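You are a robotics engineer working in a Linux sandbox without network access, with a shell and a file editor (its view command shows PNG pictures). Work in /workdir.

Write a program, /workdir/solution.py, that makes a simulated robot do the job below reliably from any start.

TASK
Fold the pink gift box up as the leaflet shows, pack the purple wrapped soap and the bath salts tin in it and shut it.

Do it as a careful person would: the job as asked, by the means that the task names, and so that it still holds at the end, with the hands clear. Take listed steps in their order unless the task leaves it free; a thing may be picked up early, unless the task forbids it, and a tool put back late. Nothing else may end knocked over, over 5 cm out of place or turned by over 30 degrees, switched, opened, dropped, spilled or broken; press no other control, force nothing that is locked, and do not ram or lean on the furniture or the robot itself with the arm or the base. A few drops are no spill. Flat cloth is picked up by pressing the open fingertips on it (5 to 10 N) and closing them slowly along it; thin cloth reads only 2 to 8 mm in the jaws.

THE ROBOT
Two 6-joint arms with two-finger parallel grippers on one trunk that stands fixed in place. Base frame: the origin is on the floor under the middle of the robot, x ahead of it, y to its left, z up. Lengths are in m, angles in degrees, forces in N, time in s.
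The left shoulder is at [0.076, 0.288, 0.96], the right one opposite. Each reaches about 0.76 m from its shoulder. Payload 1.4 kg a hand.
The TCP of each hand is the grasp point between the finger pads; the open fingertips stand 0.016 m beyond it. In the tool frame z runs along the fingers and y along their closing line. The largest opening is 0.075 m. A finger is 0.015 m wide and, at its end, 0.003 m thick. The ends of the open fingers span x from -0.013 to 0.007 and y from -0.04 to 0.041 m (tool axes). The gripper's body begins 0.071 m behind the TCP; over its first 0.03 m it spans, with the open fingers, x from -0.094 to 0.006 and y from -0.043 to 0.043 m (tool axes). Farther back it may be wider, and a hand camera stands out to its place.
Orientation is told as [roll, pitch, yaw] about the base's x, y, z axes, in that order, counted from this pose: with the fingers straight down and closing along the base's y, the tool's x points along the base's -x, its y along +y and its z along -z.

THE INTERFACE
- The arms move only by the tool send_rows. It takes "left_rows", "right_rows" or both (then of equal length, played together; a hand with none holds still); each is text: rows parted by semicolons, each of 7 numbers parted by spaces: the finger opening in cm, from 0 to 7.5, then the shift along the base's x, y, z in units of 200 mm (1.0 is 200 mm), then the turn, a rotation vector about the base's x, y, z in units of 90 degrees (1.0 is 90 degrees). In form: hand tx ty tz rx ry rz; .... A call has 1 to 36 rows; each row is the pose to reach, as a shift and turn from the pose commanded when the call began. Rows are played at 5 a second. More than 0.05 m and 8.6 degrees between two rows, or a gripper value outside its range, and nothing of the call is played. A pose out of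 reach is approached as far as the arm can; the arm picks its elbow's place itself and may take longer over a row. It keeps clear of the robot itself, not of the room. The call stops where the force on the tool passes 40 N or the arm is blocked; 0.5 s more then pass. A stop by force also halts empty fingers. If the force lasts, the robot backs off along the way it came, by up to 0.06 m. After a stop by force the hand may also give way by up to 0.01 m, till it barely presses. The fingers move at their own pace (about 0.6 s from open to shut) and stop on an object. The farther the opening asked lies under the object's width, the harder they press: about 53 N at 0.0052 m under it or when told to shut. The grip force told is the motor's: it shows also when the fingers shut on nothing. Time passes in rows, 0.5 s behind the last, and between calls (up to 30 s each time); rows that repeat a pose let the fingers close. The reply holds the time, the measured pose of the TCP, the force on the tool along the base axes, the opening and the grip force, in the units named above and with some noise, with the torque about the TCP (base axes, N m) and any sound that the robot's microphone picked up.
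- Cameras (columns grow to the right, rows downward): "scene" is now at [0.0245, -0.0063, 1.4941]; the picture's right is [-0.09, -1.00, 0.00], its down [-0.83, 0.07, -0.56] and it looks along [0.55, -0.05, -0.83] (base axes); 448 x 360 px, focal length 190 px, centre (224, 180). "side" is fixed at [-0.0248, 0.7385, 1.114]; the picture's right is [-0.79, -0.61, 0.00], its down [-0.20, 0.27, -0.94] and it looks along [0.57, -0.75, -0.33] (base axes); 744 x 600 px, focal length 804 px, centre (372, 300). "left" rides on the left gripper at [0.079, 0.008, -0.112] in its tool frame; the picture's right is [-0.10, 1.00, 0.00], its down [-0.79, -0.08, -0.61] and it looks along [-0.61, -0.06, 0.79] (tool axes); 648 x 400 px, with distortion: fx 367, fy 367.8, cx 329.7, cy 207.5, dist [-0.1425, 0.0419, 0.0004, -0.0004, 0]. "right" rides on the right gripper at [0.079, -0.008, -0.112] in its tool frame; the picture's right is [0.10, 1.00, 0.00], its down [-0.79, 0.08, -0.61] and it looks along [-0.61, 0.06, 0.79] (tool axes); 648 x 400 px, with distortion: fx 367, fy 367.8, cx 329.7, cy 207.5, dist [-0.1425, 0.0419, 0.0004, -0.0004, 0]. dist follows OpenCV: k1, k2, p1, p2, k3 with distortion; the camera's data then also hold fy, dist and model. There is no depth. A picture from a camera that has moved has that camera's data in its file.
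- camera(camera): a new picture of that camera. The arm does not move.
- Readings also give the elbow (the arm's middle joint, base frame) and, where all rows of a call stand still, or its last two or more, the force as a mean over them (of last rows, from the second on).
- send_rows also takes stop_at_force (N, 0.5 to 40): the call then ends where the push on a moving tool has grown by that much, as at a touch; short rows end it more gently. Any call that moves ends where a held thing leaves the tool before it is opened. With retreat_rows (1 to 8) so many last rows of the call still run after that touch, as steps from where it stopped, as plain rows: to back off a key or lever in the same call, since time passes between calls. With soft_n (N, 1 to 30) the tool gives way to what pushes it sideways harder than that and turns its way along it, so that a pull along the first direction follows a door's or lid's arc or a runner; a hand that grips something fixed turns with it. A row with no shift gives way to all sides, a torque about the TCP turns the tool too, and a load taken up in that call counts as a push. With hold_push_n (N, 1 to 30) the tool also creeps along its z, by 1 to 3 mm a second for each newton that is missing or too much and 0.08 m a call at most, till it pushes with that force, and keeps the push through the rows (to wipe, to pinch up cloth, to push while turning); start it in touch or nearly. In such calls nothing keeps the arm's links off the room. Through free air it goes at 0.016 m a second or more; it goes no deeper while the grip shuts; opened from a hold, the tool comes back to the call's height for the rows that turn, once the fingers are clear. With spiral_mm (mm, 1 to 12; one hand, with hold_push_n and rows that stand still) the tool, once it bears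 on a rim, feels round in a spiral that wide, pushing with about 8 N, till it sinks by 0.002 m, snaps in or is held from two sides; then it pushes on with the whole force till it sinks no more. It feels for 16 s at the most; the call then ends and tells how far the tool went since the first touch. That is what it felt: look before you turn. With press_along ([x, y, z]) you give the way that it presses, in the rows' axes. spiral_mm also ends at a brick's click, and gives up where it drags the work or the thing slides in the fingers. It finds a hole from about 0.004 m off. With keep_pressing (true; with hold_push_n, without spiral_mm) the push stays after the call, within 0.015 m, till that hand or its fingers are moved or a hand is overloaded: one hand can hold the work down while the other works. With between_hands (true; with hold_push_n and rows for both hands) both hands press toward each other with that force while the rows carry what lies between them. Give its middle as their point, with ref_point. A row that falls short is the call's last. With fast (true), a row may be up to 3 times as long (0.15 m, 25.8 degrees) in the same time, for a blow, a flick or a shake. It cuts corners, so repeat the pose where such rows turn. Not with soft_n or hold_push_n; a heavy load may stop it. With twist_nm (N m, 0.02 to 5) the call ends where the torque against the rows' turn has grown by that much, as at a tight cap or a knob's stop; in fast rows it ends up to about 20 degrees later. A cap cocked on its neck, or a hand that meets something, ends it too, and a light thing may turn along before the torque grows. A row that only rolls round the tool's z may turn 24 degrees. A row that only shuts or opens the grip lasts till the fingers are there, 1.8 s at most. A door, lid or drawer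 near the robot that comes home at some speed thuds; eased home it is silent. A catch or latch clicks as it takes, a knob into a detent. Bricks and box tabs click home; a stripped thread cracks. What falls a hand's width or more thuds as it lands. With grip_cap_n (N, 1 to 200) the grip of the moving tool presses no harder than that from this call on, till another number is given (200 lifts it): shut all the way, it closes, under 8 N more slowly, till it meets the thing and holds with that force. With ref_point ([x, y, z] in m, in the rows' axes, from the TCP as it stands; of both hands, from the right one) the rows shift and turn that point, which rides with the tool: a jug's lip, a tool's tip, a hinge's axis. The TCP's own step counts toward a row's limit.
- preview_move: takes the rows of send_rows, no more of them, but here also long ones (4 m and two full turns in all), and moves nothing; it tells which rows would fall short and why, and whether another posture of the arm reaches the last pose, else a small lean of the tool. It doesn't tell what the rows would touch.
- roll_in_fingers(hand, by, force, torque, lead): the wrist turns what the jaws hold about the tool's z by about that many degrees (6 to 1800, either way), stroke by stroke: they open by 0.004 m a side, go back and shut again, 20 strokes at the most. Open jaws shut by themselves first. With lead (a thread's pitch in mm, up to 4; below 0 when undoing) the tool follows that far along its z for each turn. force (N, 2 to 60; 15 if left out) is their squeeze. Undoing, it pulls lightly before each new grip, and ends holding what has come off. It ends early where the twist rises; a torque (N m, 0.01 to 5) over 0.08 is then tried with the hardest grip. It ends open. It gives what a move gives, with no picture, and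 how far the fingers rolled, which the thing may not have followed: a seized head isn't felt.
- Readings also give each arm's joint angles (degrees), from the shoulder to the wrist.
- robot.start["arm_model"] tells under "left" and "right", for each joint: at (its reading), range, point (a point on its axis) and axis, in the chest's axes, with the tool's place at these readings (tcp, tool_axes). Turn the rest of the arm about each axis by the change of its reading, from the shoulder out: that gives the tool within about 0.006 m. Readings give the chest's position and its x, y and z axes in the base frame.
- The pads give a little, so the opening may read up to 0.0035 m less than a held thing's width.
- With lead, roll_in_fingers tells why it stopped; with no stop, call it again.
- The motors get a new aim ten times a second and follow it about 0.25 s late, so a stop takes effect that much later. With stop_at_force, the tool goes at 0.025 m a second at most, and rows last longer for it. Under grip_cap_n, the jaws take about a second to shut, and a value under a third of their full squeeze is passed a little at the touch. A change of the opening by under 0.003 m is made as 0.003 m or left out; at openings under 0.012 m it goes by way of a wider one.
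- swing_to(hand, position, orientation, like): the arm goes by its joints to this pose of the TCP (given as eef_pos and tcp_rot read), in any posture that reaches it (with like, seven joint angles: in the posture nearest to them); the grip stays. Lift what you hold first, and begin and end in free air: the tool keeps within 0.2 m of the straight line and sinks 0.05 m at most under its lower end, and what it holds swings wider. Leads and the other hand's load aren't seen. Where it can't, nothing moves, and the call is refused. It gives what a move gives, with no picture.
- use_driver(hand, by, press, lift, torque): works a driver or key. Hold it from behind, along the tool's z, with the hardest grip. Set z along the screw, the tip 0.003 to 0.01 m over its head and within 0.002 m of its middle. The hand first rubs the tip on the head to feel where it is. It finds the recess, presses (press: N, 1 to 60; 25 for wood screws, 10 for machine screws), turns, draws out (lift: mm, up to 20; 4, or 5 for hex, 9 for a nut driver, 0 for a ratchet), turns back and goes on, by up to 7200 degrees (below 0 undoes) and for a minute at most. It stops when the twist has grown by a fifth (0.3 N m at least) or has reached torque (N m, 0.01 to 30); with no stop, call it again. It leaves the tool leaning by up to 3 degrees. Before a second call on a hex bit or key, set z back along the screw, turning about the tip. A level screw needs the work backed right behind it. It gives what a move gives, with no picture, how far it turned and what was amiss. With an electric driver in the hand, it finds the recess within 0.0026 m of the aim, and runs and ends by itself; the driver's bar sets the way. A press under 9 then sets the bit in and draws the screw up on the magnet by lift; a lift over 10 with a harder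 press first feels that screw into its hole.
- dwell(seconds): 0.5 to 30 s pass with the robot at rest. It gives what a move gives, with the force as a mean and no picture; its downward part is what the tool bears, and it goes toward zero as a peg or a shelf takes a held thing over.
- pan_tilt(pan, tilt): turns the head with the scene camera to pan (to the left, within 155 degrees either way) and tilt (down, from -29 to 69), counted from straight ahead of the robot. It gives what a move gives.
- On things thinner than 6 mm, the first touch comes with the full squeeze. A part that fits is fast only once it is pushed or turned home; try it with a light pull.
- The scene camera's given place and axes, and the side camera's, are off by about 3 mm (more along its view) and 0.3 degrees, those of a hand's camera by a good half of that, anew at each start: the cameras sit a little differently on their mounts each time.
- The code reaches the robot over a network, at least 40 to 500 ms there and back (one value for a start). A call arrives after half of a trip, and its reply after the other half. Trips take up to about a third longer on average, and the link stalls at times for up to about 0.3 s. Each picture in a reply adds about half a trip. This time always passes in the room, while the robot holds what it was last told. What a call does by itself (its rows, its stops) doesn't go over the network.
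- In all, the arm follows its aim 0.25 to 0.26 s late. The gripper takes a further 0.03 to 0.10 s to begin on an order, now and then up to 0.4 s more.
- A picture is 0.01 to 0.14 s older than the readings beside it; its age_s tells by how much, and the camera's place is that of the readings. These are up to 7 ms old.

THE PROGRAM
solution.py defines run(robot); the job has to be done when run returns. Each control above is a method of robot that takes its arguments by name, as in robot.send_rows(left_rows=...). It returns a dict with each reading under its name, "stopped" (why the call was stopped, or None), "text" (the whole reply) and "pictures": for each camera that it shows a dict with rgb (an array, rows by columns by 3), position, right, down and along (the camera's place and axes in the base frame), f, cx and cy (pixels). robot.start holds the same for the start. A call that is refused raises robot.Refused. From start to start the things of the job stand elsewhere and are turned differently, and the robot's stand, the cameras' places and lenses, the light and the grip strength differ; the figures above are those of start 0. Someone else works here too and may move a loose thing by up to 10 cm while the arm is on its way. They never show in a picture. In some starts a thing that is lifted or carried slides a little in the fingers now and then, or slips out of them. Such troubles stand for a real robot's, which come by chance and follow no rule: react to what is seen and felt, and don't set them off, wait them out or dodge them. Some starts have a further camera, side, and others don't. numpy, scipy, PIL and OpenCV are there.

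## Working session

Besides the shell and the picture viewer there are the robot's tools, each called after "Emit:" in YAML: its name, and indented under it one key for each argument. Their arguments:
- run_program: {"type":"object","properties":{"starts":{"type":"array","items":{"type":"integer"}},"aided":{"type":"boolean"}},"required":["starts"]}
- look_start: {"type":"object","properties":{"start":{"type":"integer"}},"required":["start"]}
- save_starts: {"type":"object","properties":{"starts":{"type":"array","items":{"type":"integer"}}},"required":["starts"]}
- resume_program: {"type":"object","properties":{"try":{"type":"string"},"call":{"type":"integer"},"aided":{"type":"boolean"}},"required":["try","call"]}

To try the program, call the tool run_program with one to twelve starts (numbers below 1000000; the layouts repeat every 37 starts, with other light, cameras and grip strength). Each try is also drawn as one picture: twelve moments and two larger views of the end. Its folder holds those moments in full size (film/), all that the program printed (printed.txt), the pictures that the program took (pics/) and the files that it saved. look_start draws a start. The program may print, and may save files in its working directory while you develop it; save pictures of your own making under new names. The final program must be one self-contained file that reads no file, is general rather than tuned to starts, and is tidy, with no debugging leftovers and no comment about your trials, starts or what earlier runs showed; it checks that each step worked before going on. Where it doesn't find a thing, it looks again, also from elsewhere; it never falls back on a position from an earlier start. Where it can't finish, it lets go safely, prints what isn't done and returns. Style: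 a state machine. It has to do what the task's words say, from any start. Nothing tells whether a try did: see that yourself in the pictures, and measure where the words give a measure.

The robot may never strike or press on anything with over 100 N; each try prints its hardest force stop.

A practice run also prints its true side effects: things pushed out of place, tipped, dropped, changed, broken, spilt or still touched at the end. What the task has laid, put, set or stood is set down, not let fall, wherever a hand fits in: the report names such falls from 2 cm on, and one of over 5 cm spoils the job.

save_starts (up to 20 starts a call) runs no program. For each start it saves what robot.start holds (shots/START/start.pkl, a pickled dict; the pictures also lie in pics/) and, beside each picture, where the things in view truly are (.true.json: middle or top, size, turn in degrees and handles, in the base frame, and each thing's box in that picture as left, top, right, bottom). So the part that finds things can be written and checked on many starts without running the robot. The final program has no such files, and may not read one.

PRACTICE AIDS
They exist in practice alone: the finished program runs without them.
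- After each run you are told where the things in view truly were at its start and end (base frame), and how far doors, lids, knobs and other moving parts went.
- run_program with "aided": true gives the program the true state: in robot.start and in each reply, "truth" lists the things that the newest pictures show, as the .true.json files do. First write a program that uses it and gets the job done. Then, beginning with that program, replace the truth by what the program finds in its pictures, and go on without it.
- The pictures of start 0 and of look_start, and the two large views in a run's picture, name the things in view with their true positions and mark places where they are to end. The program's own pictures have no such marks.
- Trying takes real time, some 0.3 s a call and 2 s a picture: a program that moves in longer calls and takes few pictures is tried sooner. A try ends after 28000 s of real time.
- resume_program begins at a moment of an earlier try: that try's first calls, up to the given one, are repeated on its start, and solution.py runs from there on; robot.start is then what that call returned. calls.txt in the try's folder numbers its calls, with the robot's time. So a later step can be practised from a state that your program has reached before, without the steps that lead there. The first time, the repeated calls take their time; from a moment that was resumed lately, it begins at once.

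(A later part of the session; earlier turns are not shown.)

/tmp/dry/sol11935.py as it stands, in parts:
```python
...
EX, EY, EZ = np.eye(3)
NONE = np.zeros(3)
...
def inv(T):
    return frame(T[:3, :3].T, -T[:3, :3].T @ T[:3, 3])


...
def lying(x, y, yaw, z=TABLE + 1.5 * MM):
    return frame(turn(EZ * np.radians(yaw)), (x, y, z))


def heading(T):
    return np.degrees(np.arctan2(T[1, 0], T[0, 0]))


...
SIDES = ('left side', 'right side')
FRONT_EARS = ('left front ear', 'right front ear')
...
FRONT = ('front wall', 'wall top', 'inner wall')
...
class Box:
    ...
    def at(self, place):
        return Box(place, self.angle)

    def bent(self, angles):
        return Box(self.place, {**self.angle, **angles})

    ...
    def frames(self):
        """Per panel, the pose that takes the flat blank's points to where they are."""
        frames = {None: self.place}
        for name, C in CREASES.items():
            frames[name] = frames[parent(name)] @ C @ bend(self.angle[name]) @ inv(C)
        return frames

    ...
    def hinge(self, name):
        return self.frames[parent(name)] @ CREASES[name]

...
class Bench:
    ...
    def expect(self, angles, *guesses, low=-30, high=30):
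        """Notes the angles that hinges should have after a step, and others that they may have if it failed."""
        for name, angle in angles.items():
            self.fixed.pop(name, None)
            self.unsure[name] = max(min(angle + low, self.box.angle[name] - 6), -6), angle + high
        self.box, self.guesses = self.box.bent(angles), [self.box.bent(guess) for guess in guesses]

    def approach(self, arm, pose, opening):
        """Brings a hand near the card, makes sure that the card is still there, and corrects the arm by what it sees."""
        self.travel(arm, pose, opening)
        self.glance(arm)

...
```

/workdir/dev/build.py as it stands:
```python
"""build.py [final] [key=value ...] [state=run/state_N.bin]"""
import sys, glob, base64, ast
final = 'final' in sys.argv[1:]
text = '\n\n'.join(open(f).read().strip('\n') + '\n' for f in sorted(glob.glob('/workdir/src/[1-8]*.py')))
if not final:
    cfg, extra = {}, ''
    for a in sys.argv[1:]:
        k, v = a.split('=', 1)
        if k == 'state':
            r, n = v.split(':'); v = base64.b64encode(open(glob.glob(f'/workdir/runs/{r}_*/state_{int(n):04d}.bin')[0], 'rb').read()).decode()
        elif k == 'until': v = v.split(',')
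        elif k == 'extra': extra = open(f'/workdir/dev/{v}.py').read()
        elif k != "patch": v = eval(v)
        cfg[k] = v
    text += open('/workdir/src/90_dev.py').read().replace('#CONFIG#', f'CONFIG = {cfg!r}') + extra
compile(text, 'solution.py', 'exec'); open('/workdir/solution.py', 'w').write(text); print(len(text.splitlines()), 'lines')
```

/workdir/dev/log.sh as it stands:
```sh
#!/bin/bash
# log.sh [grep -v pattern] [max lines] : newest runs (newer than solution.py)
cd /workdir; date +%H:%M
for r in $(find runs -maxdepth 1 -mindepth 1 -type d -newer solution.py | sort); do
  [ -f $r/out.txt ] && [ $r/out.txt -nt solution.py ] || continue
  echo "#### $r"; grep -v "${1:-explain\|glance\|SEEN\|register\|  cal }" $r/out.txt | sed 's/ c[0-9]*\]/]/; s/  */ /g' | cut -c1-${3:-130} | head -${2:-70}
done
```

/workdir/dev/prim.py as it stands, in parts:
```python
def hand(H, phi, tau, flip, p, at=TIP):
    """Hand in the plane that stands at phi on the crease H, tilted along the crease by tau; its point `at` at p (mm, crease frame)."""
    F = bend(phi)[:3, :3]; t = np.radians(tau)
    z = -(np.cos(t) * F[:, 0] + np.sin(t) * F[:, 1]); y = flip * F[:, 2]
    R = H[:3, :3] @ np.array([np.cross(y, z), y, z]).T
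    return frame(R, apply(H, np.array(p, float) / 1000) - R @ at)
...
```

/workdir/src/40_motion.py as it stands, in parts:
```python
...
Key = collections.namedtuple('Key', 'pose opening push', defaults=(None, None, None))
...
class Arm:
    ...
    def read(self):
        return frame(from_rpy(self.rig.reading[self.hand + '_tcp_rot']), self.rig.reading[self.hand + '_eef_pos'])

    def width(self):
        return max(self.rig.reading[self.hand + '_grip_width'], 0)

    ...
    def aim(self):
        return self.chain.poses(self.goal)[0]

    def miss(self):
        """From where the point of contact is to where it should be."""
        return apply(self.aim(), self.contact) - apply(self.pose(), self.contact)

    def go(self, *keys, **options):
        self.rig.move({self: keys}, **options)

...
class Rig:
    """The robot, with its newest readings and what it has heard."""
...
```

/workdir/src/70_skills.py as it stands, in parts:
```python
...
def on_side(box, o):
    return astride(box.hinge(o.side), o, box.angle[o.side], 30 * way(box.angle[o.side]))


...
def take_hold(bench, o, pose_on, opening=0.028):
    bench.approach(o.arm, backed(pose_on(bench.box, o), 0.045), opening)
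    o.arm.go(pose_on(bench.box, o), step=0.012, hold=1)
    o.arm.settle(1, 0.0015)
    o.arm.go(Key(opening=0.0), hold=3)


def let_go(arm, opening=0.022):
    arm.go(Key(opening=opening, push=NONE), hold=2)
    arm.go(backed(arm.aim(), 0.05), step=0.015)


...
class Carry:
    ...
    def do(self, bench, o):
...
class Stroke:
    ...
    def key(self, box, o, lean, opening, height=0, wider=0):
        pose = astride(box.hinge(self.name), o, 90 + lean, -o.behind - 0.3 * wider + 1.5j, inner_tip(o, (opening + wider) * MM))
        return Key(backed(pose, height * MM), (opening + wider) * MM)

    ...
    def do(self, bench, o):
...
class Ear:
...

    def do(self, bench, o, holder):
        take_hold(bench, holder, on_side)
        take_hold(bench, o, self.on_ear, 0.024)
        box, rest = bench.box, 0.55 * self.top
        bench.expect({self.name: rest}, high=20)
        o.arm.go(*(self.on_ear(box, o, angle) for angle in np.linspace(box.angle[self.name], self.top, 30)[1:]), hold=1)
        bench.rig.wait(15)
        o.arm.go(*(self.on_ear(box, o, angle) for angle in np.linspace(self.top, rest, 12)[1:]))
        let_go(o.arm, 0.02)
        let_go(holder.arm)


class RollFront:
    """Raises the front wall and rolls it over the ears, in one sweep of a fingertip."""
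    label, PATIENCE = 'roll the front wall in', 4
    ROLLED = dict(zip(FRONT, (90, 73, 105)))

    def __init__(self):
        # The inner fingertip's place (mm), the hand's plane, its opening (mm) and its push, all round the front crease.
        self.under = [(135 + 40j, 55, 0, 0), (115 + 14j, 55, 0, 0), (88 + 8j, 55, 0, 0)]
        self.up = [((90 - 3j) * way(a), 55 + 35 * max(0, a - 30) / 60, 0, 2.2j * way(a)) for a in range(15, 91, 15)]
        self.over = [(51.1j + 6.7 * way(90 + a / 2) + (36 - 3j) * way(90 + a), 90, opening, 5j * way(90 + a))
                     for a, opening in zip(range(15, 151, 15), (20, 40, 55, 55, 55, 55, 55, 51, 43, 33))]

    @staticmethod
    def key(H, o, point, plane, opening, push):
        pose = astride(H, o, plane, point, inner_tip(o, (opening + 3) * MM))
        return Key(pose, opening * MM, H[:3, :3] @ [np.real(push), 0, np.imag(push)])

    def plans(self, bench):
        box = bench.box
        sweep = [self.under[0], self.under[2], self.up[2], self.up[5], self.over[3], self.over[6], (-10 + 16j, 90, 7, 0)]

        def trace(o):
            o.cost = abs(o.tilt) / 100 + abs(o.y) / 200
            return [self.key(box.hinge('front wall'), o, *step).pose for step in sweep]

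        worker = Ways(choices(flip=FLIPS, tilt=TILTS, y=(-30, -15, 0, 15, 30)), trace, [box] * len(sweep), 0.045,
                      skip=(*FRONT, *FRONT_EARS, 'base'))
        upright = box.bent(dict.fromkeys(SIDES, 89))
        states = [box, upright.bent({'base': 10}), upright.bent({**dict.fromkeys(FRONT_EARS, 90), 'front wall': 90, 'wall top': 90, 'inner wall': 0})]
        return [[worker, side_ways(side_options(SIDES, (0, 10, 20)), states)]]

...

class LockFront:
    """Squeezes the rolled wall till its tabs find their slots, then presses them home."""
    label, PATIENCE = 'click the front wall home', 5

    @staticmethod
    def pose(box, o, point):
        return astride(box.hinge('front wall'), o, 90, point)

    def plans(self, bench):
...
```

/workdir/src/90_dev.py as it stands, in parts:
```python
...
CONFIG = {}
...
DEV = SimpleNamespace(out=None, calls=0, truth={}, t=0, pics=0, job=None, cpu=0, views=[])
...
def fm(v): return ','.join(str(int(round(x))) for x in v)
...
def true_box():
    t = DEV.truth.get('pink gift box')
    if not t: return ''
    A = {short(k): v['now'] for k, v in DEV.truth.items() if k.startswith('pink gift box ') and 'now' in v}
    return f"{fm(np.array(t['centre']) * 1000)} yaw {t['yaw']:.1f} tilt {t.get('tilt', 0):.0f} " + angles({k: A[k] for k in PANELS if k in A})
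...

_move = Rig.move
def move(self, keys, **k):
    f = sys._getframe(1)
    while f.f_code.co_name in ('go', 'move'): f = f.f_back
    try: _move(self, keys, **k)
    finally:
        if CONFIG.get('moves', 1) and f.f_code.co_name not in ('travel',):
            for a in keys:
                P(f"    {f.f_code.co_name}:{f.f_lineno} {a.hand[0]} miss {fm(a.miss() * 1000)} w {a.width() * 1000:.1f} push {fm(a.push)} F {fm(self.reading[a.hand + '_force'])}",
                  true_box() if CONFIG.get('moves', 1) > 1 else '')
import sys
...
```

```bash
cd /workdir; dev/log.sh "explain\|glance\|SEEN\|register\|  cal \|miss \|down " 45 120
```

```text
23:17
#### runs/086_start0
[4 t4] SURVEY 459,99,721 yaw -13.1 | true 462,98,721 yaw -14.0 tilt 0 | edge 308,7 {'leaflet': '808,57,757', 'tray': '51
[21 t52] TRUE 462,98,721 yaw -14.0 tilt 0 
[21 t52] == WORK fold the left side left flip=-1 tilt=0 y=-12 dip=2.80 most=28 behind=12.80 cost=0.18
[27 t66] seize a= 0.0 lean -1.9 w 67.0 g 8.2 pin -13,-16,-3 out 54,-14,-5 card -1,0,0 F 4,0,21 cmd 57
[28 t68] top 40 a= 37.8 lean 28.2 w 57.8 g 6.0 pin -11,-16,-2 out 39,-15,25 card -2,0,0 F 6,0,20 cmd 73
[32 t82] TRUE 462,98,722 yaw -14.0 tilt 0 ls=16
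[32 t82] == WORK fold the left side left flip=-1 tilt=0 y=-12 dip=2.80 most=28 behind=14.37 cost=0.36
[37 t93] seize a= 16.4 lean -2.1 w 63.0 g 9.2 pin -12,-15,-3 out 51,-14,-5 card -1,0,0 F 3,0,20 cmd 56
[38 t95] top 54 a= 53.3 lean 28.1 w 52.1 g 6.9 pin -10,-16,-2 out 36,-15,23 card -4,1,0 F 4,0,19 cmd 73
[41 t104] TRUE 463,98,722 yaw -14.0 tilt 0 ls=27
[41 t104] == WORK fold the left side left flip=-1 tilt=0 y=-12 dip=0 most=28 behind=17.44 cost=0.43
[47 t114] seize a= 26.7 lean 1.3 w 66.3 g 12.6 pin -20,-15,-3 out 46,-15,-1 card -5,4,0 F 4,-1,22 cmd 48
[48 t117] top 65 a= 65.1 lean 27.3 w 56.1 g 7.3 pin -21,-16,-2 out 29,-15,23 card -5,4,0 F 6,0,22 cmd 72
[52 t128] TRUE 463,98,722 yaw -14.0 tilt 0 ls=35
[52 t128] == WORK fold the left side left flip=-1 tilt=0 y=-12 dip=0 most=28 behind=21.92 cost=0.44
[57 t140] seize a= 58.9 lean -0.3 w 48.8 g 2.2 pin -22,-14,-3 out 27,-13,-3 card -4,1,0 F 3,1,19 cmd 54
[58 t144] top 118 a=117.8 lean 27.3 w 20.5 g 0.2 pin -25,-14,-2 out -6,-14,7 card -4,1,0 F 6,0,20 cmd 72
[62 t156] TRUE 463,98,722 yaw -14.0 tilt 0 ls=68
[62 t156] == WORK fold the left side left flip=-1 tilt=0 y=-12 dip=0 most=20 behind=42.92 cost=0.13
[67 t169] top 137 a=133.0 lean 20.1 w 35.3 g 0.0 pin -45,-14,-3 out -12,-14,9 card -3,2,0 F 4,-1,21 cmd 65
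[71 t194] TRUE 464,98,722 yaw -14.0 tilt 0 ls=79
[71 t194] == CARRY for fold the right side left side=left side flip=1 tilt=-0.00 y=-0.00 cost=0.00 -> 421,181,721 yaw 61
[81 t221] TRUE 423,176,722 yaw 60.0 tilt 0 ls=79
[81 t221] == WORK fold the right side left flip=-1 tilt=0 y=12 dip=2.80 most=28 behind=12.80 cost=0.24
[87 t235] seize a= 0.3 lean -2.4 w 64.7 g 11.3 pin -17,12,-2 out 48,12,-5 card -3,-3,0 F 4,2,20 cmd 51
[88 t237] top 38 a= 36.5 lean 25.2 w 61.7 g 5.8 pin -19,12,-2 out 37,12,24 card -3,-3,0 F 6,-2,20 cmd 71
[92 t249] TRUE 423,176,722 yaw 60.0 tilt 0 rs=16 ls=79
[92 t249] == WORK fold the right side left flip=-1 tilt=0 y=12 dip=2.80 most=36 behind=15.25 cost=0.25
[98 t262] seize a= 16.7 lean -2.1 w 67.7 g 14.0 pin -23,12,-3 out 45,12,-6 card 1,-3,0 F 5,-3,19 cmd 49
[99 t264] top 73 a= 65.6 lean 34.5 w 53.8 g 6.3 pin -21,12,-4 out 24,12,27 card 0,-4,0 F 4,0,19 cmd 79
[103 t277] TRUE 423,175,722 yaw 60.0 tilt 0 rs=35 ls=79
[103 t277] == WORK fold the right side left flip=-1 tilt=0 y=12 dip=0 most=44 behind=22.05 cost=0.27
[108 t288] seize a= 54.8 lean -0.5 w 54.5 g 1.9 pin -30,11,-4 out 25,12,-4 card 2,-4,0 F 4,-1,19 cmd 49
[109 t293] top 137 a=130.5 lean 42.1 w 19.8 g 0.1 pin -32,11,-4 out -17,11,9 card 2,-4,0 F 4,3,20 cmd 75
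[113 t316] TRUE 422,173,722 yaw 60.0 tilt 0 rs=78 ls=79
[113 t316] == WORK fold the left front ear right flip=1 tilt=-105.00 y=-3.00 cost=0.20 | left side=right side flip=-1 ti
[132 t367] == WORK fold the left front ear right flip=1 tilt=-105.00 y=-3.00 cost=0.20 | left side=right side flip=-1 ti
[149 t419] TRUE 421,170,722 yaw 60.0 tilt 0 rs=77 ls=79 lfe=59
[149 t419] == CARRY for fold the right front ear left side=right side flip=-1 tilt=0.00 y=0.00 cost=0.00 -> 456,130,721 
[159 t443] TRUE 459,130,722 yaw 90.0 tilt 0 rs=76 ls=79 lfe=59
[159 t443] == WORK fold the right front ear left flip=-1 tilt=95.00 y=3.00 cost=0.11 | right side=left side flip=1 tilt=
[178 t503] TRUE 457,132,722 yaw 91.0 tilt 0 rs=76 rfe=60 ls=79 lfe=59
[178 t503] == CARRY for fold the left back ear left side=right side flip=-1 tilt=0.00 y=0.00 cost=0.00 -> 436,213,721 ya
[189 t533] TRUE 439,211,722 yaw 76.0 tilt 0 rs=76 rfe=60 ls=79 lfe=59
[189 t533] == WORK fold the left back ear right flip=-1 tilt=105.00 y=3.00 cost=0.31 | left side=right side flip=-1 tilt
#### runs/086_start24
[4 t3] SURVEY 415,226,721 yaw 165.8 | true 419,221,721 yaw 165.0 tilt 0 | edge 207,-16 {'leaflet': '709,166,757', 'tray'
[23 t59] TRUE 419,221,721 yaw 165.0 tilt 0 
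[23 t59] == WORK fold the right side left flip=1 tilt=0 y=-12 dip=2.80 most=28 behind=12.80 cost=0.10
[29 t71] seize a= 0.1 lean -2.2 w 65.3 g 18.5 pin -13,-10,-2 out 52,-10,-4 card -5,5,0 F 4,0,20 cmd 35
[30 t73] top 38 a= 38.5 lean 26.6 w 61.9 g 6.3 pin -16,-12,-2 out 39,-11,26 card -6,4,0 F 7,0,22 cmd 72
[34 t87] TRUE 419,221,722 yaw 166.0 tilt 0 rs=18
[34 t87] == WORK fold the right side left flip=1 tilt=0 y=-12 dip=2.80 most=36 behind=15.26 cost=0.16
[39 t97] seize a= 17.7 lean -2.2 w 64.0 g 7.5 pin -14,-11,-1 out 50,-12,-3 card -5,5,0 F 4,0,21 cmd 35
[40 t100] top 68 a= 62.7 lean 36.1 w 49.1 g 3.4 pin -12,-12,0 out 27,-12,29 card -11,6,0 F 8,-1,19 cmd 76
[44 t112] TRUE 423,219,722 yaw 165.0 tilt 0 rs=32
[44 t112] == WORK fold the right side left flip=1 tilt=0 y=-12 dip=0 most=36 behind=21.92 cost=0.33
[49 t122] seize a= 55.6 lean 0.2 w 50.2 g 2.1 pin -21,-10,-2 out 29,-10,-2 card -7,5,0 F 5,0,21 cmd 32
[50 t126] top 137 a=125.3 lean 35.4 w 17.0 g 0.0 pin -24,-10,-1 out -10,-10,9 card -7,5,0 F 6,1,18 cmd 76
[54 t149] TRUE 423,219,722 yaw 166.0 tilt 0 rs=74
[54 t149] == WORK fold the right side left flip=1 tilt=0 y=-12 dip=0 most=20 behind=48.29 cost=0.07
[59 t161] top 137 a=134.1 lean 19.9 w 40.1 g 0.1 pin -52,-12,-1 out -14,-12,13 card -5,4,0 F 6,0,22 cmd 59
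[63 t184] TRUE 423,219,722 yaw 166.0 tilt 0 rs=80
[63 t184] == CARRY for fold the left side left side=right side flip=-1 tilt=0.00 y=0.00 cost=0.00 -> 359,345,721 yaw 106
[79 t222] TRUE 364,343,722 yaw 106.0 tilt 0 rs=79
[79 t222] == WORK fold the left side left flip=1 tilt=0 y=-12 dip=2.80 most=28 behind=12.80 cost=0.10
[85 t236] seize a= 0.3 lean -2.1 w 64.7 g 13.3 pin -17,-13,-2 out 48,-13,-4 card 5,3,0 F 4,2,19 cmd 33
[86 t239] top 38 a= 35.4 lean 26.1 w 58.4 g 6.7 pin -16,-12,-1 out 37,-13,24 card 5,3,0 F 5,0,22 cmd 63
[90 t250] TRUE 364,344,722 yaw 106.0 tilt 0 rs=78 ls=15
[90 t250] == WORK fold the left side left flip=1 tilt=0 y=-12 dip=2.80 most=36 behind=14.28 cost=0.13
[96 t260] seize a= 15.7 lean -2.2 w 64.5 g 13.0 pin -19,-12,-1 out 46,-13,-4 card 5,3,0 F 4,1,19 cmd 33
[97 t263] top 65 a= 63.8 lean 34.0 w 54.6 g 6.4 pin -18,-13,-1 out 27,-13,29 card 5,3,0 F 5,1,23 cmd 67
[101 t276] TRUE 364,344,722 yaw 106.0 tilt 0 rs=78 ls=34
[101 t276] == WORK fold the left side left flip=1 tilt=0 y=-12 dip=0 most=44 behind=20.98 cost=0.14
[106 t288] seize a= 53.5 lean -1.2 w 53.1 g 1.2 pin -28,-12,-2 out 25,-13,-3 card 5,3,0 F 4,-1,17 cmd 32
[107 t292] top 137 a=129.2 lean 43.9 w 17.8 g 0.1 pin -26,-12,-1 out -13,-12,11 card 5,3,0 F 6,-2,22 cmd 78
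[111 t318] TRUE 364,346,722 yaw 106.0 tilt 0 rs=78 ls=73
[111 t318] == WORK fold the left side left flip=1 tilt=0 y=-12 dip=0 most=20 behind=47.91 cost=0.04
[116 t331] top 137 a=131.8 lean 19.2 w 39.9 g 0.0 pin -54,-12,-2 out -16,-12,11 card 4,4,0 F 4,-1,23 cmd 51
[126 t373] TRUE 364,348,722 yaw 106.0 tilt 0 rs=78 ls=76
[126 t373] == WORK fold the left side left flip=1 tilt=0 y=-12 dip=0 most=20 behind=49.95 cost=0.04
[131 t389] top 137 a=127.4 lean 19.6 w 43.0 g 0.0 pin -57,-12,-2 out -16,-12,12 card 5,4,0 F 4,0,23 cmd 51
[135 t415] TRUE 364,350,722 yaw 106.0 tilt 0 rs=78 ls=76
[135 t415] == WORK fold the left side left flip=1 tilt=0 y=-12 dip=0 most=20 behind=49.95 cost=0.04
[140 t429] top 137 a=128.3 lean 19.4 w 42.4 g 0.2 pin -56,-12,-2 out -16,-13,12 card 5,5,0 F 4,-1,23 cmd 51
[150 t466] TRUE 364,353,722 yaw 106.0 tilt 0 rs=78 ls=76
[150 t466] == WORK fold the left side left flip=1 tilt=0 y=-12 dip=0 most=20 behind=44.97 cost=0.04
[155 t483] top 137 a=128.5 lean 19.5 w 39.7 g 0.0 pin -50,-13,-2 out -13,-13,12 card 6,4,0 F 4,-1,23 cmd 52
[166 t529] TRUE 363,355,722 yaw 106.0 tilt 0 rs=78 ls=76
[166 t529] == WORK fold the left side left flip=1 tilt=0 y=-12 dip=0 most=20 behind=49.87 cost=0.04
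[171 t543] top 137 a=128.5 lean 19.3 w 42.8 g 0.1 pin -57,-12,-1 out -16,-13,13 card 4,3,0 F 5,0,23 cmd 50
#### runs/086_start7
[4 t4] SURVEY 497,251,721 yaw 33.0 | true 501,246,721 yaw 33.0 tilt 0 | edge 352,-16 {'leaflet': '882,111,757', 'tray': 
[22 t60] TRUE 501,246,721 yaw 33.0 tilt 0 
[22 t60] == WORK fold the left side left flip=1 tilt=0 y=12 dip=2.80 most=28 behind=12.80 cost=0.21
[28 t74] seize a= 0.1 lean -1.9 w 69.4 g 12.8 pin -16,12,-1 out 54,13,-3 card 0,6,0 F 5,0,23 cmd 56
[29 t76] top 41 a= 41.9 lean 27.7 w 64.3 g 7.8 pin -18,13,0 out 39,13,30 card 0,6,0 F 6,-2,21 cmd 77
[33 t88] TRUE 501,245,722 yaw 32.0 tilt 0 ls=20
[33 t88] == WORK fold the left side left flip=1 tilt=-15 y=-12 dip=0 most=36 behind=15.70 cost=0.38
[38 t100] seize a= 20.9 lean 1.0 w 67.3 g 14.1 pin -19,-16,0 out 48,-16,1 card 0,8,0 F 6,-1,25 cmd 58
[39 t102] top 70 a= 68.6 lean 35.7 w 54.1 g 6.9 pin -19,-16,1 out 25,-16,33 card 0,8,0 F 7,-2,21 cmd 78
[43 t118] TRUE 501,245,722 yaw 32.0 tilt 0 ls=37
[43 t118] == WORK fold the left side left flip=1 tilt=-15 y=-12 dip=0 most=36 behind=22.18 cost=0.29
[48 t130] seize a= 60.1 lean -0.5 w 51.0 g 1.5 pin -25,-17,0 out 26,-17,0 card -1,7,0 F 3,0,24 cmd 64
[49 t135] top 137 a=134.1 lean 35.0 w 17.7 g 0.8 pin -29,-17,2 out -14,-17,12 card -1,7,0 F 3,1,18 cmd 78
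[53 t160] TRUE 501,245,722 yaw 32.0 tilt 0 ls=80
[53 t160] == CARRY for fold the right side left side=left side flip=1 tilt=-0.00 y=-0.00 cost=0.00 -> 477,291,721 yaw 92
[63 t186] TRUE 479,281,722 yaw 92.0 tilt 0 ls=80
[63 t186] == WORK fold the right side left flip=-1 tilt=0 y=12 dip=2.80 most=28 behind=12.80 cost=0.23
[68 t198] seize a= 0.2 lean -2.2 w 63.9 g 7.6 pin -15,12,-1 out 49,12,-3 card -5,-4,0 F 6,-3,23 cmd 65
[69 t200] top 38 a= 6.5 lean 26.3 w 55.1 g 0.0 pin -15,11,0 out 35,12,24 card -7,-4,0 F 4,2,21 cmd 77
[73 t213] TRUE 480,282,722 yaw 92.0 tilt 0 rs=6 ls=79
[73 t213] == WORK fold the right side left flip=-1 tilt=0 y=12 dip=2.80 most=36 behind=13.32 cost=0.27
[78 t225] seize a= 6.5 lean -2.0 w 64.3 g 23.0 pin -16,12,-1 out 49,12,-3 card -5,-4,0 F 3,1,24 cmd 65
[79 t227] top 57 a= 54.5 lean 34.3 w 58.1 g 6.8 pin -18,11,0 out 30,12,33 card -5,-4,0 F 4,2,20 cmd 78
[83 t240] TRUE 480,284,722 yaw 92.0 tilt 0 rs=28 ls=79
[83 t240] == WORK fold the right side left flip=-1 tilt=0 y=12 dip=0 most=44 behind=19.05 cost=0.29
[88 t252] seize a= 30.3 lean 0.4 w 66.0 g 6.3 pin -26,12,-2 out 40,13,-1 card -5,-4,0 F 6,-1,22 cmd 62
[89 t256] top 93 a= 95.2 lean 43.2 w 40.8 g 0.1 pin -22,12,0 out 8,12,28 card -6,-4,0 F 3,2,18 cmd 76
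[93 t269] TRUE 480,283,722 yaw 92.0 tilt 0 rs=51 ls=79
[93 t269] == WORK fold the right side left flip=-1 tilt=0 y=12 dip=0 most=28 behind=31.02 cost=0.21
[98 t284] top 137 a=125.6 lean 27.1 w 25.8 g 0.0 pin -38,13,-1 out -15,13,11 card -6,-5,0 F 4,1,21 cmd 79
[102 t308] TRUE 480,281,722 yaw 92.0 tilt 0 rs=75 ls=79
[102 t308] == WORK fold the right side left flip=-1 tilt=0 y=12 dip=0 most=20 behind=48.83 cost=0.19
[107 t321] top 137 a=131.4 lean 19.5 w 41.8 g 0.1 pin -57,11,0 out -17,11,14 card -4,-3,0 F 5,2,23 cmd 74
[111 t345] TRUE 481,280,722 yaw 92.0 tilt 0 rs=78 ls=79
[111 t345] == CARRY for fold the right front ear left side=right side flip=-1 tilt=0.00 y=0.00 cost=0.00 -> 477,125,721 
[121 t369] TRUE 480,123,722 yaw 123.0 tilt 0 rs=78 ls=79
[121 t369] == WORK fold the right front ear left flip=-1 tilt=85.00 y=3.00 cost=0.00 | right side=left side flip=1 tilt=
[140 t438] == WORK fold the right front ear left flip=-1 tilt=85.00 y=3.00 cost=0.00 | right side=left side flip=1 tilt=
[156 t492] TRUE 481,124,722 yaw 123.0 tilt 0 rs=76 rfe=59 ls=79
[156 t492] == WORK fold the right back ear left flip=1 tilt=-85.00 y=-3.00 cost=0.07 | right side=left side flip=1 tilt=
[177 t552] TRUE 483,123,722 yaw 123.0 tilt 0 rs=77 rfe=59 rbe=88 ls=74
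[177 t552] == CARRY for fold the left front ear left side=right side flip=-1 tilt=0.00 y=0.00 cost=0.00 -> 460,88,721 ya
[187 t582] TRUE 464,86,722 yaw 78.0 tilt 0 rs=76 rfe=59 rbe=88 ls=74
[187 t582] == WORK fold the left front ear right flip=1 tilt=-105.00 y=-3.00 cost=0.20 | left side=right side flip=-1 ti
[210 t648] TRUE 464,85,722 yaw 78.0 tilt 0 rs=76 rfe=59 rbe=88 ls=74 lfe=60
```

```bash
cd /workdir; cat > dev/part.sh <<'EOF'
#!/bin/bash
# part.sh run from to [exclude] [width]: log lines by call number
awk -v a=$2 -v b=$3 '{n=substr($1,2)+0; if (n>=a && n<=b) print}' /workdir/runs/$1/out.txt | grep -v "${4:-explain\|glance\|SEEN\|register\|  cal }" | sed 's/ c[0-9]*\]/]/; s/  */ /g; s/ tilt 0//; s/ yaw / y/' | cut -c1-${5:-170}
EOF
chmod +x dev/part.sh; grep -n "WORK roll" runs/086_start*/out.txt | cut -c1-220; n=$(grep -m1 "WORK roll" runs/086_start0/out.txt | sed 's/\[\([0-9]*\).*/\1/'); dev/part.sh 086_start0 $n $((n+45)) | sed 's/rfe=.*lbe=[0-9]*//'
```

```text
runs/086_start0/out.txt:270:[260 t755 c41] == WORK roll the front wall in right flip=1 tilt=0 y=0 cost=0.03 | left side=left side flip=1 tilt=-40.00 y=-20.00 cost=0.24
runs/086_start0/out.txt:297:[289 t818 c49] == WORK roll the front wall in right flip=1 tilt=0 y=0 cost=0.03 | left side=left side flip=1 tilt=-40.00 y=-20.00 cost=0.24
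runs/086_start0/out.txt:324:[319 t888 c58] == WORK roll the front wall in right flip=1 tilt=0 y=0 cost=0.02 | left side=left side flip=1 tilt=-40.00 y=-20.00 cost=0.24
runs/086_start7/out.txt:265:[250 t770 c32] == WORK roll the front wall in right flip=1 tilt=-30 y=-15 cost=0.39 | left side=right side flip=1 tilt=20.00 y=10.00 cost=0.15
runs/086_start7/out.txt:293:[282 t860 c65] == WORK roll the front wall in right flip=1 tilt=-30 y=-15 cost=0.39 | left side=right side flip=1 tilt=20.00 y=10.00 cost=0.15
[260 t755] TRUE 421,96,722 y-13.0 rs=75 
[260 t755] == WORK roll the front wall in right flip=1 tilt=0 y=0 cost=0.03 | left side=left side flip=1 tilt=-40.00 y=-20.00 cost=0.24
[263 t764] take_hold:1461 l miss 2,-1,1 w 28.1 push 0,0,0 F 1,0,1 421,96,722 y-13.0 rs=75 
[264 t765] settle:792 l miss 3,-1,3 w 28.1 push 0,0,0 F -2,0,1 421,96,722 y-13.0 rs=75 
[265 t767] take_hold:1463 l miss 2,-1,3 w 2.0 push 0,0,0 F -1,1,1 419,97,722 y-13.0 rs=75 
[266 t768] do:1730 l miss 3,-1,3 w 2.0 push 0,0,-2 F -3,0,2 419,97,722 y-13.0 rs=75 
[269 t776] do:1742 l miss 3,-2,3 w 2.0 push 0,0,-2 F -3,-2,3 419,98,733 y-14.0 tilt 9 bw=9 rs=74 
[270 t778] do:1743 r miss 0,8,4 w 0.0 push 0,0,0 F -2,-3,3 420,100,733 y-13.0 tilt 9 fw=-2 bw=9 rs=74 
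[271 t780] do:1744 l miss 2,-4,4 w 2.0 push 0,0,-10 F 2,3,7 421,101,722 y-13.0 fw=5 wt=8 iw=8 rs=74 
[272 t784] do:1745 r miss -6,-13,-3 w 0.0 push 1,2,0 F -4,-4,-1 421,101,722 y-13.0 wt=25 rs=74 
[273 t787] do:1746 r miss -2,3,14 w 54.5 push 0,0,-5 F 0,0,1 421,101,721 y-13.0 wt=25 rs=74 
[274 t788] do:1750 r miss 3,6,17 w 54.5 push 0,0,-5 F 0,0,1 421,101,722 y-13.0 wt=25 rs=74 
[275 t789] do:1750 r miss 3,7,18 w 50.5 push 0,0,-5 F -1,-1,2 421,101,722 y-13.0 wt=25 rs=74 
[276 t790] do:1750 r miss 3,8,17 w 42.6 push 0,0,-5 F 0,0,2 421,101,722 y-13.0 wt=25 rs=74 
[277 t792] do:1750 r miss 3,9,19 w 32.7 push 0,0,-5 F -2,-2,2 421,101,721 y-13.0 wt=25 rs=74 
[278 t793] do:1755 r miss 2,6,14 w 7.3 push 0,0,-4 F -1,2,0 421,101,722 y-13.0 wt=25 rs=74 
[279 t795] do:1756 r miss 0,4,6 w 0.0 push 0,0,0 F 2,1,-1 421,101,722 y-13.0 wt=25 rs=74 
[280 t796] let_go:1467 r miss 0,4,4 w 30.0 push 0,0,0 F 3,2,0 421,101,722 y-13.0 wt=25 rs=74 
[281 t798] let_go:1468 r miss -1,3,2 w 30.0 push 0,0,0 F -1,0,-1 421,101,721 y-13.0 wt=25 rs=74 
[282 t800] let_go:1467 l miss 3,-3,2 w 22.1 push 0,0,0 F 1,1,-2 421,101,722 y-13.0 wt=25 rs=74 
[283 t801] let_go:1468 l miss 0,-1,1 w 22.1 push 0,0,0 F 0,-1,-1 421,101,722 y-13.0 wt=25 rs=74 
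[289 t818] TRUE 421,101,722 y-13.0 wt=25 rs=74 
[289 t818] == WORK roll the front wall in right flip=1 tilt=0 y=0 cost=0.03 | left side=left side flip=1 tilt=-40.00 y=-20.00 cost=0.24
[293 t834] take_hold:1461 l miss 1,0,1 w 28.1 push 0,0,0 F 1,1,2 421,101,722 y-13.0 wt=25 rs=74 
[294 t835] settle:792 l miss 2,-2,2 w 28.1 push 0,0,0 F -2,0,0 421,101,722 y-13.0 wt=25 rs=74 
[295 t836] take_hold:1463 l miss 1,-1,1 w 2.0 push 0,0,0 F -2,0,2 420,101,722 y-13.0 wt=25 rs=74 
[296 t838] do:1730 l miss 2,-2,2 w 2.0 push 0,0,-2 F -3,0,1 420,100,722 y-13.0 wt=25 rs=74 
[299 t845] do:1742 l miss 2,-1,2 w 2.0 push 0,0,-2 F -3,-2,2 420,101,733 y-14.0 tilt 9 wt=25 bw=8 rs=74 
[300 t848] do:1743 r miss 0,-1,0 w 0.0 push 0,0,0 F -3,-1,2 420,101,733 y-14.0 tilt 9 wt=25 bw=8 rs=74 
[301 t850] do:1744 l miss 1,-3,3 w 2.0 push 0,0,-10 F 2,2,7 421,103,722 y-13.0 fw=3 wt=29 iw=2 rs=74 
[302 t854] do:1745 r miss -5,-13,-3 w 0.0 push 0,2,0 F -5,-3,0 421,103,722 y-13.0 wt=25 rs=74 
[303 t857] do:1746 r miss -1,4,17 w 55.1 push 0,0,-5 F -3,-3,1 421,103,721 y-13.0 wt=25 rs=74 
[304 t858] do:1750 r miss 2,8,19 w 55.1 push 0,0,-5 F -1,-1,1 421,103,721 y-13.0 wt=25 rs=74 
[305 t859] do:1750 r miss 2,7,18 w 51.2 push 0,0,-5 F 0,0,0 421,103,721 y-13.0 wt=25 rs=74 
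```

```bash
cd /workdir; python3 - <<'EOF'
p='src/70_skills.py'; s=open(p).read()
a=s.index("    def do(self, bench, o, holder):\n        arm, other = o.arm, holder.arm\n        take_hold(bench, holder, on_side)\n        bench.box = bench.box.bent({holder.side: 89})"); b=s.index("class LockFront:")
s=s[:a]+'''    def do(self, bench, o, holder):
        """The held side leans out, so that the rising wall gets under its ear, and is then stood up for the roll."""
        arm, other = o.arm, holder.arm
        take_hold(bench, holder, on_side)
        bench.box = bench.box.bent({holder.side: 73})
        other.go(Key(on_side(bench.box, holder), push=-2 * EZ), step=0.005)
        bench.approach(arm, self.key(bench.box.hinge('front wall'), o, 150 + 60j, 55, 0, 0).pose, 0.0)
        box, level, offset = bench.box, other.aim(), other.aim() @ inv(other.pose())
        bench.expect({**self.ROLLED, **dict.fromkeys(FRONT_EARS + SIDES, 88)}, dict(zip(FRONT, (51, 46, 61))), dict(zip(FRONT, (45, 5, 5))),
                     {name: box.angle[name] for name in FRONT + FRONT_EARS + SIDES}, low=-10, high=10)

        def place():
            moved = other.pose() @ inv(other.aim()) @ offset @ box.place
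            return lying(*moved[:2, 3], heading(moved))

        def keys(steps):
            return [self.key(box.at(place()).hinge('front wall'), o, *step) for step in steps]

        under = keys(self.under)
        other.go(box.bent({'base': 10}).frames['base'] @ inv(box.frames['base']) @ level, turn_step=3, hold=1)
        arm.go(*under, step=0.012)
        other.go(level, Key(push=-10 * EZ), turn_step=3)
        arm.go(*keys(self.up[:5]), step=0.008)
        other.go(on_side(box.bent({holder.side: 89}), holder) @ inv(on_side(box, holder)) @ level, turn_step=3)
        arm.go(*keys(self.up[5:] + self.over[:6]), step=0.008, hold=1)
        down = 5
        for point, plane, opening, _ in self.over[6:]:
            for _ in range(5):
                arm.go(*keys([(point, plane, opening, -1j * down)]), step=0.008, hold=1)
                if arm.miss()[2] > -0.004:
                    break
                down = min(down + 3, 18)
            down = min(down, 8)
        arm.go(*keys([(-10 + 16j, 90, 7, -4j)]), step=0.004)
        arm.go(Key(opening=0.0, push=NONE), hold=4)
        let_go(arm, 0.03)
        bench.box = bench.box.at(place())
        let_go(other)


'''+s[b:]
s=s.replace("states = [box, upright.bent({'base': 10}), upright","states = [box, box.bent({'base': 10}), upright")
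open(p,'w').write(s)
p='src/90_dev.py'; s=open(p).read()
s=s.replace("true_box() if CONFIG.get('moves', 1) > 1 else '')","changes() if CONFIG.get('moves', 1) > 1 else '')")
s=s.replace("_move = Rig.move","""def changes():
    now = true_box().replace('yaw ', 'y=').replace('tilt ', 't=').split(); old = getattr(DEV, 'told', []); DEV.told = now
    return ' '.join([w for w in now if w not in old] + [w.split('=')[0] + '=0' for w in old if '=' in w and not any(v.startswith(w.split('=')[0] + '=') for v in now)])
_move = Rig.move""")
s=s.replace("{f.f_code.co_name}:{f.f_lineno} {a.hand[0]} miss {fm(a.miss() * 1000)} w {a.width() * 1000:.1f} push {fm(a.push)} F","{f.f_code.co_name[:4]}:{f.f_lineno % 1000} {a.hand[0]} miss {fm(a.miss() * 1000)} w{a.width() * 1000:.0f} {'p ' + fm(a.push) if a.push.any() else ''} F")
open(p,'w').write(s)
EOF
python3 dev/build.py state=086_start0:260 2>&1 | tail -1; sed -i "s#runs/{r}_\*/#runs/{r}*/#" dev/build.py; python3 dev/build.py state=086_start0:260 moves=2 time=330
```

```text
IndexError: list index out of range
2348 lines
```

Emit:
resume_program:
  try: "086_start0"
  call: 260
  aided: true

```text
start 0: the program ran to its end; ended at 1009 s after 110 calls; force stops 0; side effects: none; picture: runs/087_start0/film.png
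truly, at the start (base frame, m): pink gift box middle [0.462, 0.098, 0.721], turned -14.0 degrees; purple wrapped soap middle [0.556, -0.25, 0.734], turned -80.0 degrees; pink gift box inside top [0.463, 0.1, 0.723], turned -14.0 degrees; bath salts tin middle [0.47, -0.258, 0.734], turned -84.0 degrees; pink gift box left side middle [0.358, 0.124, 0.721], turned to -0.0 degrees (shut 90.0, open 0.0); pink gift box left front ear middle [0.335, 0.029, 0.721], turned to -0.0 degrees (shut 90.0, open 0.0); pink gift box front wall middle [0.439, 0.004, 0.721], turned to -0.0 degrees (shut 90.0, open 0.0); pink gift box left back ear middle [0.381, 0.218, 0.721], turned to 0.0 degrees (shut 90.0, open 0.0); pink gift box wall top middle [0.432, -0.024, 0.721], turned to -0.0 degrees (shut 90.0, open 0.0); pink gift box inner wall middle [0.426, -0.052, 0.721], turned to -0.0 degrees (shut 90.0, open 0.0); pink gift box back wall middle [0.485, 0.193, 0.721], turned to -0.0 degrees (shut 90.0, open 0.0); pink gift box right side middle [0.566, 0.073, 0.721], turned to -0.0 degrees (shut 90.0, open 0.0); pink gift box right front ear middle [0.543, -0.021, 0.721], turned to -0.0 degrees (shut 90.0, open 0.0); pink gift box left lid wing middle [0.414, 0.308, 0.721], turned to 0.0 degrees (shut 90.0, open 0.0); pink gift box lid middle [0.507, 0.282, 0.721], turned to 0.0 degrees (shut 90.0, open 0.0); pink gift box right back ear middle [0.589, 0.167, 0.721], turned to 0.0 degrees (shut 90.0, open 0.0)
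truly, at the end (base frame, m): pink gift box middle [0.427, 0.099, 0.722], turned -12.0 degrees; purple wrapped soap middle [0.556, -0.25, 0.734], turned -80.0 degrees; pink gift box inside top [0.428, 0.101, 0.723], turned -12.0 degrees; bath salts tin middle [0.47, -0.258, 0.734], turned -84.0 degrees; pink gift box left lid wing middle [0.371, 0.307, 0.722], turned to 0.5 degrees (shut 90.0, open 0.0); pink gift box lid flap middle [0.483, 0.37, 0.721], turned to 0.0 degrees (shut 90.0, open 0.0); pink gift box lid middle [0.465, 0.284, 0.721], turned to -0.0 degrees (shut 90.0, open 0.0); pink gift box left back ear middle [0.389, 0.177, 0.747], turned to 87.9 degrees (shut 90.0, open 0.0); pink gift box back wall middle [0.447, 0.194, 0.722], turned to -0.0 degrees (shut 90.0, open 0.0); black soap tray middle [0.513, -0.254, 0.724], turned -84.0 degrees; pink gift box left side middle [0.347, 0.115, 0.747], turned to 89.3 degrees (shut 90.0, open 0.0); pink gift box right lid wing middle [0.56, 0.268, 0.722], turned to 0.2 degrees (shut 90.0, open 0.0); pink gift box right back ear middle [0.492, 0.156, 0.746], turned to 87.9 degrees (shut 90.0, open 0.0); pink gift box left front ear middle [0.362, 0.042, 0.747], turned to 89.6 degrees (shut 90.0, open 0.0); pink gift box wall top middle [0.413, 0.032, 0.773], turned to 89.2 degrees (shut 90.0, open 0.0); pink gift box right side middle [0.506, 0.083, 0.747], turned to 91.5 degrees (shut 90.0, open 0.0)
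truly, parts that move: pink gift box left side turns from 90 (shut) to 0 (open) degrees: -0 at the start, -0 to 133 on the way, 89.3 at the end; pink gift box left front ear turns from 90 (shut) to 0 (open) degrees: -0 at the start, -0 to 106.9 on the way, 89.6 at the end; pink gift box front wall turns from 90 (shut) to 0 (open) degrees: -0 at the start, -1.7 to 90.5 on the way, 89.4 at the end; pink gift box left back ear turns from 90 (shut) to 0 (open) degrees: 0 at the start, -0.5 to 159.1 on the way, 87.9 at the end; pink gift box wall top turns from 90 (shut) to 0 (open) degrees: -0 at the start, -0.4 to 97.1 on the way, 89.2 at the end; pink gift box inner wall turns from 90 (shut) to 0 (open) degrees: -0 at the start, -0.2 to 106.3 on the way, 90 at the end; pink gift box back wall turns from 90 (shut) to 0 (open) degrees: -0 at the start, -0.8 to 9.2 on the way, -0 at the end; pink gift box right side turns from 90 (shut) to 0 (open) degrees: -0 at the start, -0 to 130.6 on the way, 91.5 at the end
Setback: the left arm cannot follow
Setback: the left arm cannot follow
Setback: the left arm cannot follow
Not done: roll the front wall in and all that follows.
```

```bash
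cd /workdir; dev/log.sh "explain\|glance\|register\|  cal \|let_\|take\|sett" 90 150
```

```text
23:34
#### runs/087_start0
[260 t0] == WORK roll the front wall in right flip=1 tilt=0 y=0 cost=0.03 | left side=left side flip=1 tilt=-40.00 y=-20.00 cost=0.24
[266 t768] do:731 l miss 1,-1,0 w2 p 0,0,-2 F 2,0,2 421,97,722 ls=73
[269 t776] do:745 l miss 1,-2,1 w2 p 0,0,-2 F -4,-2,2 421,98,733 t=9 bw=9
[270 t778] do:746 r miss -1,8,4 w0 F -2,-4,1 422,100,733 fw=-2 ls=74
[271 t780] do:747 l miss 2,-4,2 w2 p 0,0,-10 F 2,3,8 422,102,728 y=-12.0 t=5 fw=7 wt=4 iw=4 bw=2 ls=78
[272 t784] do:748 r miss -1,-5,0 w0 p 0,2,1 F -5,-5,-1 422,102,724 t=2 fw=73 wt=8 iw=8 rs=66 rfe=82 ls=75 lfe=84 bw=0
[273 t786] do:749 l miss 2,-4,2 w2 p 0,0,-10 F -2,2,10 iw=7 ls=91 lfe=89
[274 t789] do:750 r miss -3,0,-4 w55 p 0,0,-5 F -2,-3,4 422,102,721 t=0 fw=90 wt=62 iw=15 rs=80 rfe=112 ls=90 lfe=90
[275 t790] do:754 r miss -3,-2,1 w55 p 0,0,-5 F 1,0,5 wt=81 iw=16 rs=89 rfe=104
[276 t791] do:754 r miss -3,-1,5 w51 p 0,0,-5 F 2,2,4 fw=89 wt=97 iw=19 rs=90 rfe=90
[277 t792] do:754 r miss -3,-2,5 w43 p 0,0,-5 F 1,1,4 iw=30
[278 t794] do:754 r miss -3,1,5 w32 p 0,0,-5 F 3,2,6 fw=90 iw=49
[279 t796] do:759 r miss -1,5,-1 w9 p 0,0,-4 F -3,-3,5 wt=74 iw=106 rs=88 ls=89
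[280 t798] do:760 r miss -2,5,-2 w9 F 0,0,1 ls=90
[290 t823] SEEN 417,100,721 yaw -11.9 fw=89 wt=81 iw=108 rs=89 rfe=94 rbe=87 ls=91 lfe=87 lbe=88
[290 t823] TRUE 422,102,722 yaw -12.0 tilt 0 fw=90 wt=76 iw=103 rs=88 rfe=90 rbe=88 ls=90 lfe=90 lbe=88
[290 t823] == WORK click the front wall home left flip=1 tilt=0 y=0 cost=0.03
[294 t844] do:786 l miss 0,-1,0 w36 F 0,1,2 
[295 t849] do:789 l miss 2,-2,4 w9 F -4,2,0 423,103,722 wt=77 rs=89
[296 t851] do:790 l miss 2,-2,6 w9 p 0,0,-10 F 1,-1,10 
[297 t853] do:791 l miss 1,-2,4 w24 F 0,0,0 423,102,722 iw=102
[298 t856] do:789 l miss 1,-2,4 w9 F 1,0,1 423,103,722 wt=78
[299 t858] do:790 l miss 1,-1,6 w9 p 0,0,-10 F 2,-2,11 
[300 t860] do:791 l miss 2,-2,4 w24 F -1,2,1 423,102,722 iw=101 ls=89
[301 t863] do:792 l miss -2,-1,-1 w0 F 2,-2,-1 
[302 t864] do:793 l miss -2,0,-2 w0 F -1,0,1 
[305 t867] do:795 l miss -1,2,0 w0 F 2,-1,2 
[306 t869] ['heard: click, click']
[306 t869] do:797 l miss 0,2,3 w0 p 0,0,-10 F -2,1,11 wt=81 iw=98
[307 t870] do:797 l miss 0,1,4 w0 p 0,0,-18 F 2,-1,20 
[308 t872] do:797 l miss 0,1,6 w0 p 0,0,-26 F 1,0,25 
[309 t875] do:798 l miss 1,-1,1 w0 F -1,1,-2 
[315 t886] SEEN 422,104,721 yaw -11.3 fw=90 wt=79 iw=76 rs=90 rfe=94 rbe=88 ls=89 lfe=87 lbe=88
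[315 t886] TRUE 423,102,722 yaw -12.0 tilt 0 fw=90 wt=81 iw=98 rs=89 rfe=90 rbe=88 ls=89 lfe=90 lbe=88
[315 t886] == WORK click the front wall home left flip=1 tilt=0 y=0 cost=0.03
[318 t894] do:786 l miss 0,2,0 w36 F 1,1,1 
[321 t900] do:789 l miss 0,1,-3 w9 F -1,1,0 423,101,722 wt=82 iw=99
[322 t902] do:790 l miss 0,1,-1 w9 p 0,0,-10 F 0,0,8 423,100,722
[323 t904] do:791 l miss 0,2,-3 w24 F 0,0,0 wt=81 iw=98
[324 t907] do:789 l miss 0,2,-3 w9 F 0,0,0 wt=82 iw=99
[325 t909] do:790 l miss -1,2,-1 w9 p 0,0,-10 F 0,0,7 
[326 t911] do:791 l miss 0,2,-3 w24 F 0,0,-1 wt=81 iw=98
[327 t914] do:792 l miss 0,0,0 w0 F 2,-2,-1 
[328 t915] do:793 l miss -1,1,-1 w0 F 0,0,2 
[331 t918] do:795 l miss 0,1,1 w0 F 2,-1,2 
[332 t920] do:797 l miss 0,0,3 w0 p 0,0,-10 F 1,0,12 
[333 t922] do:797 l miss 0,0,4 w0 p 0,0,-18 F -1,0,18 wt=82 iw=97
[334 t923] do:797 l miss 0,0,7 w0 p 0,0,-26 F 0,-1,24 wt=89 iw=90
[335 t926] do:798 l miss 1,-1,1 w0 F 0,0,-2 fw=89
[343 t950] SEEN 419,102,721 yaw -12.0 fw=89 wt=63 iw=85 rs=89 rfe=94 rbe=88 ls=91 lfe=87 lbe=89
[343 t950] TRUE 423,100,722 yaw -12.0 tilt 0 fw=89 wt=89 iw=90 rs=89 rfe=90 rbe=88 ls=89 lfe=90 lbe=88
[343 t950] == WORK roll the front wall in right flip=1 tilt=-15 y=-30 cost=0.34 | left side=right side flip=1 tilt=0.00 y=20.00 cost=0.00
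[349 t975] do:731 l miss 0,0,0 w2 F 3,-1,0 
[349 t975] PRINT Setback: the left arm cannot follow
[350 t977] rele:195 l miss 0,0,0 w17 F 2,-1,0 423,101,722
[351 t979] rele:197 l miss 0,-3,-1 w17 F 2,-1,-1 
[352 t979] SEEN 421,102,721 yaw -11.6 fw=89 wt=63 iw=85 rs=95 rfe=94 rbe=88 ls=89 lfe=87 lbe=87
[352 t979] TRUE 423,101,722 yaw -12.0 tilt 0 fw=89 wt=89 iw=90 rs=89 rfe=90 rbe=88 ls=89 lfe=90 lbe=88
[352 t979] == WORK roll the front wall in right flip=1 tilt=-15 y=-30 cost=0.33 | left side=right side flip=1 tilt=0.00 y=20.00 cost=0.01
[357 t987] do:731 l miss 0,0,0 w2 F -3,2,2 
[357 t987] PRINT Setback: the left arm cannot follow
[358 t988] rele:195 l miss -1,0,0 w17 F -2,1,1 
[359 t990] rele:197 l miss -1,-1,6 w17 F 1,0,-1 
[360 t990] SEEN 424,100,721 yaw -11.3 fw=89 wt=63 iw=85 rs=97 rfe=94 rbe=88 ls=89 lfe=87 lbe=87
[360 t990] TRUE 426,99,722 yaw -12.0 tilt 0 fw=89 wt=89 iw=90 rs=92 rfe=90 rbe=88 ls=89 lfe=90 lbe=88
[360 t990] == WORK roll the front wall in right flip=1 tilt=-15 y=-30 cost=0.33 | left side=right side flip=1 tilt=0.00 y=20.00 cost=0.01
[365 t998] do:731 l miss 0,0,0 w3 F -1,0,4 
[365 t998] PRINT Setback: the left arm cannot follow
[366 t999] rele:195 l miss -2,1,0 w18 F -2,0,2 t=0
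[367 t1001] rele:197 l miss -1,0,7 w18 F -1,0,-1 
[368 t1001] SEEN 426,100,721 yaw -10.8 fw=89 wt=63 iw=85 rs=100 rfe=94 rbe=88 ls=89 lfe=87 lbe=86
[368 t1001] TRUE 427,99,722 yaw -12.0 tilt 0 fw=89 wt=89 iw=90 rs=92 rfe=90 rbe=88 ls=89 lfe=90 lbe=88
[368 t1001] == give_up
[370 t1009] PRINT Not done: roll the front wall in and all that follows.
[370 t1009] END 427,99,722 yaw -12.0 tilt 0 fw=89 wt=89 iw=90 rs=92 rfe=90 rbe=88 ls=89 lfe=90 lbe=88 {'fold the left side': 5, 'fold the right side':
```

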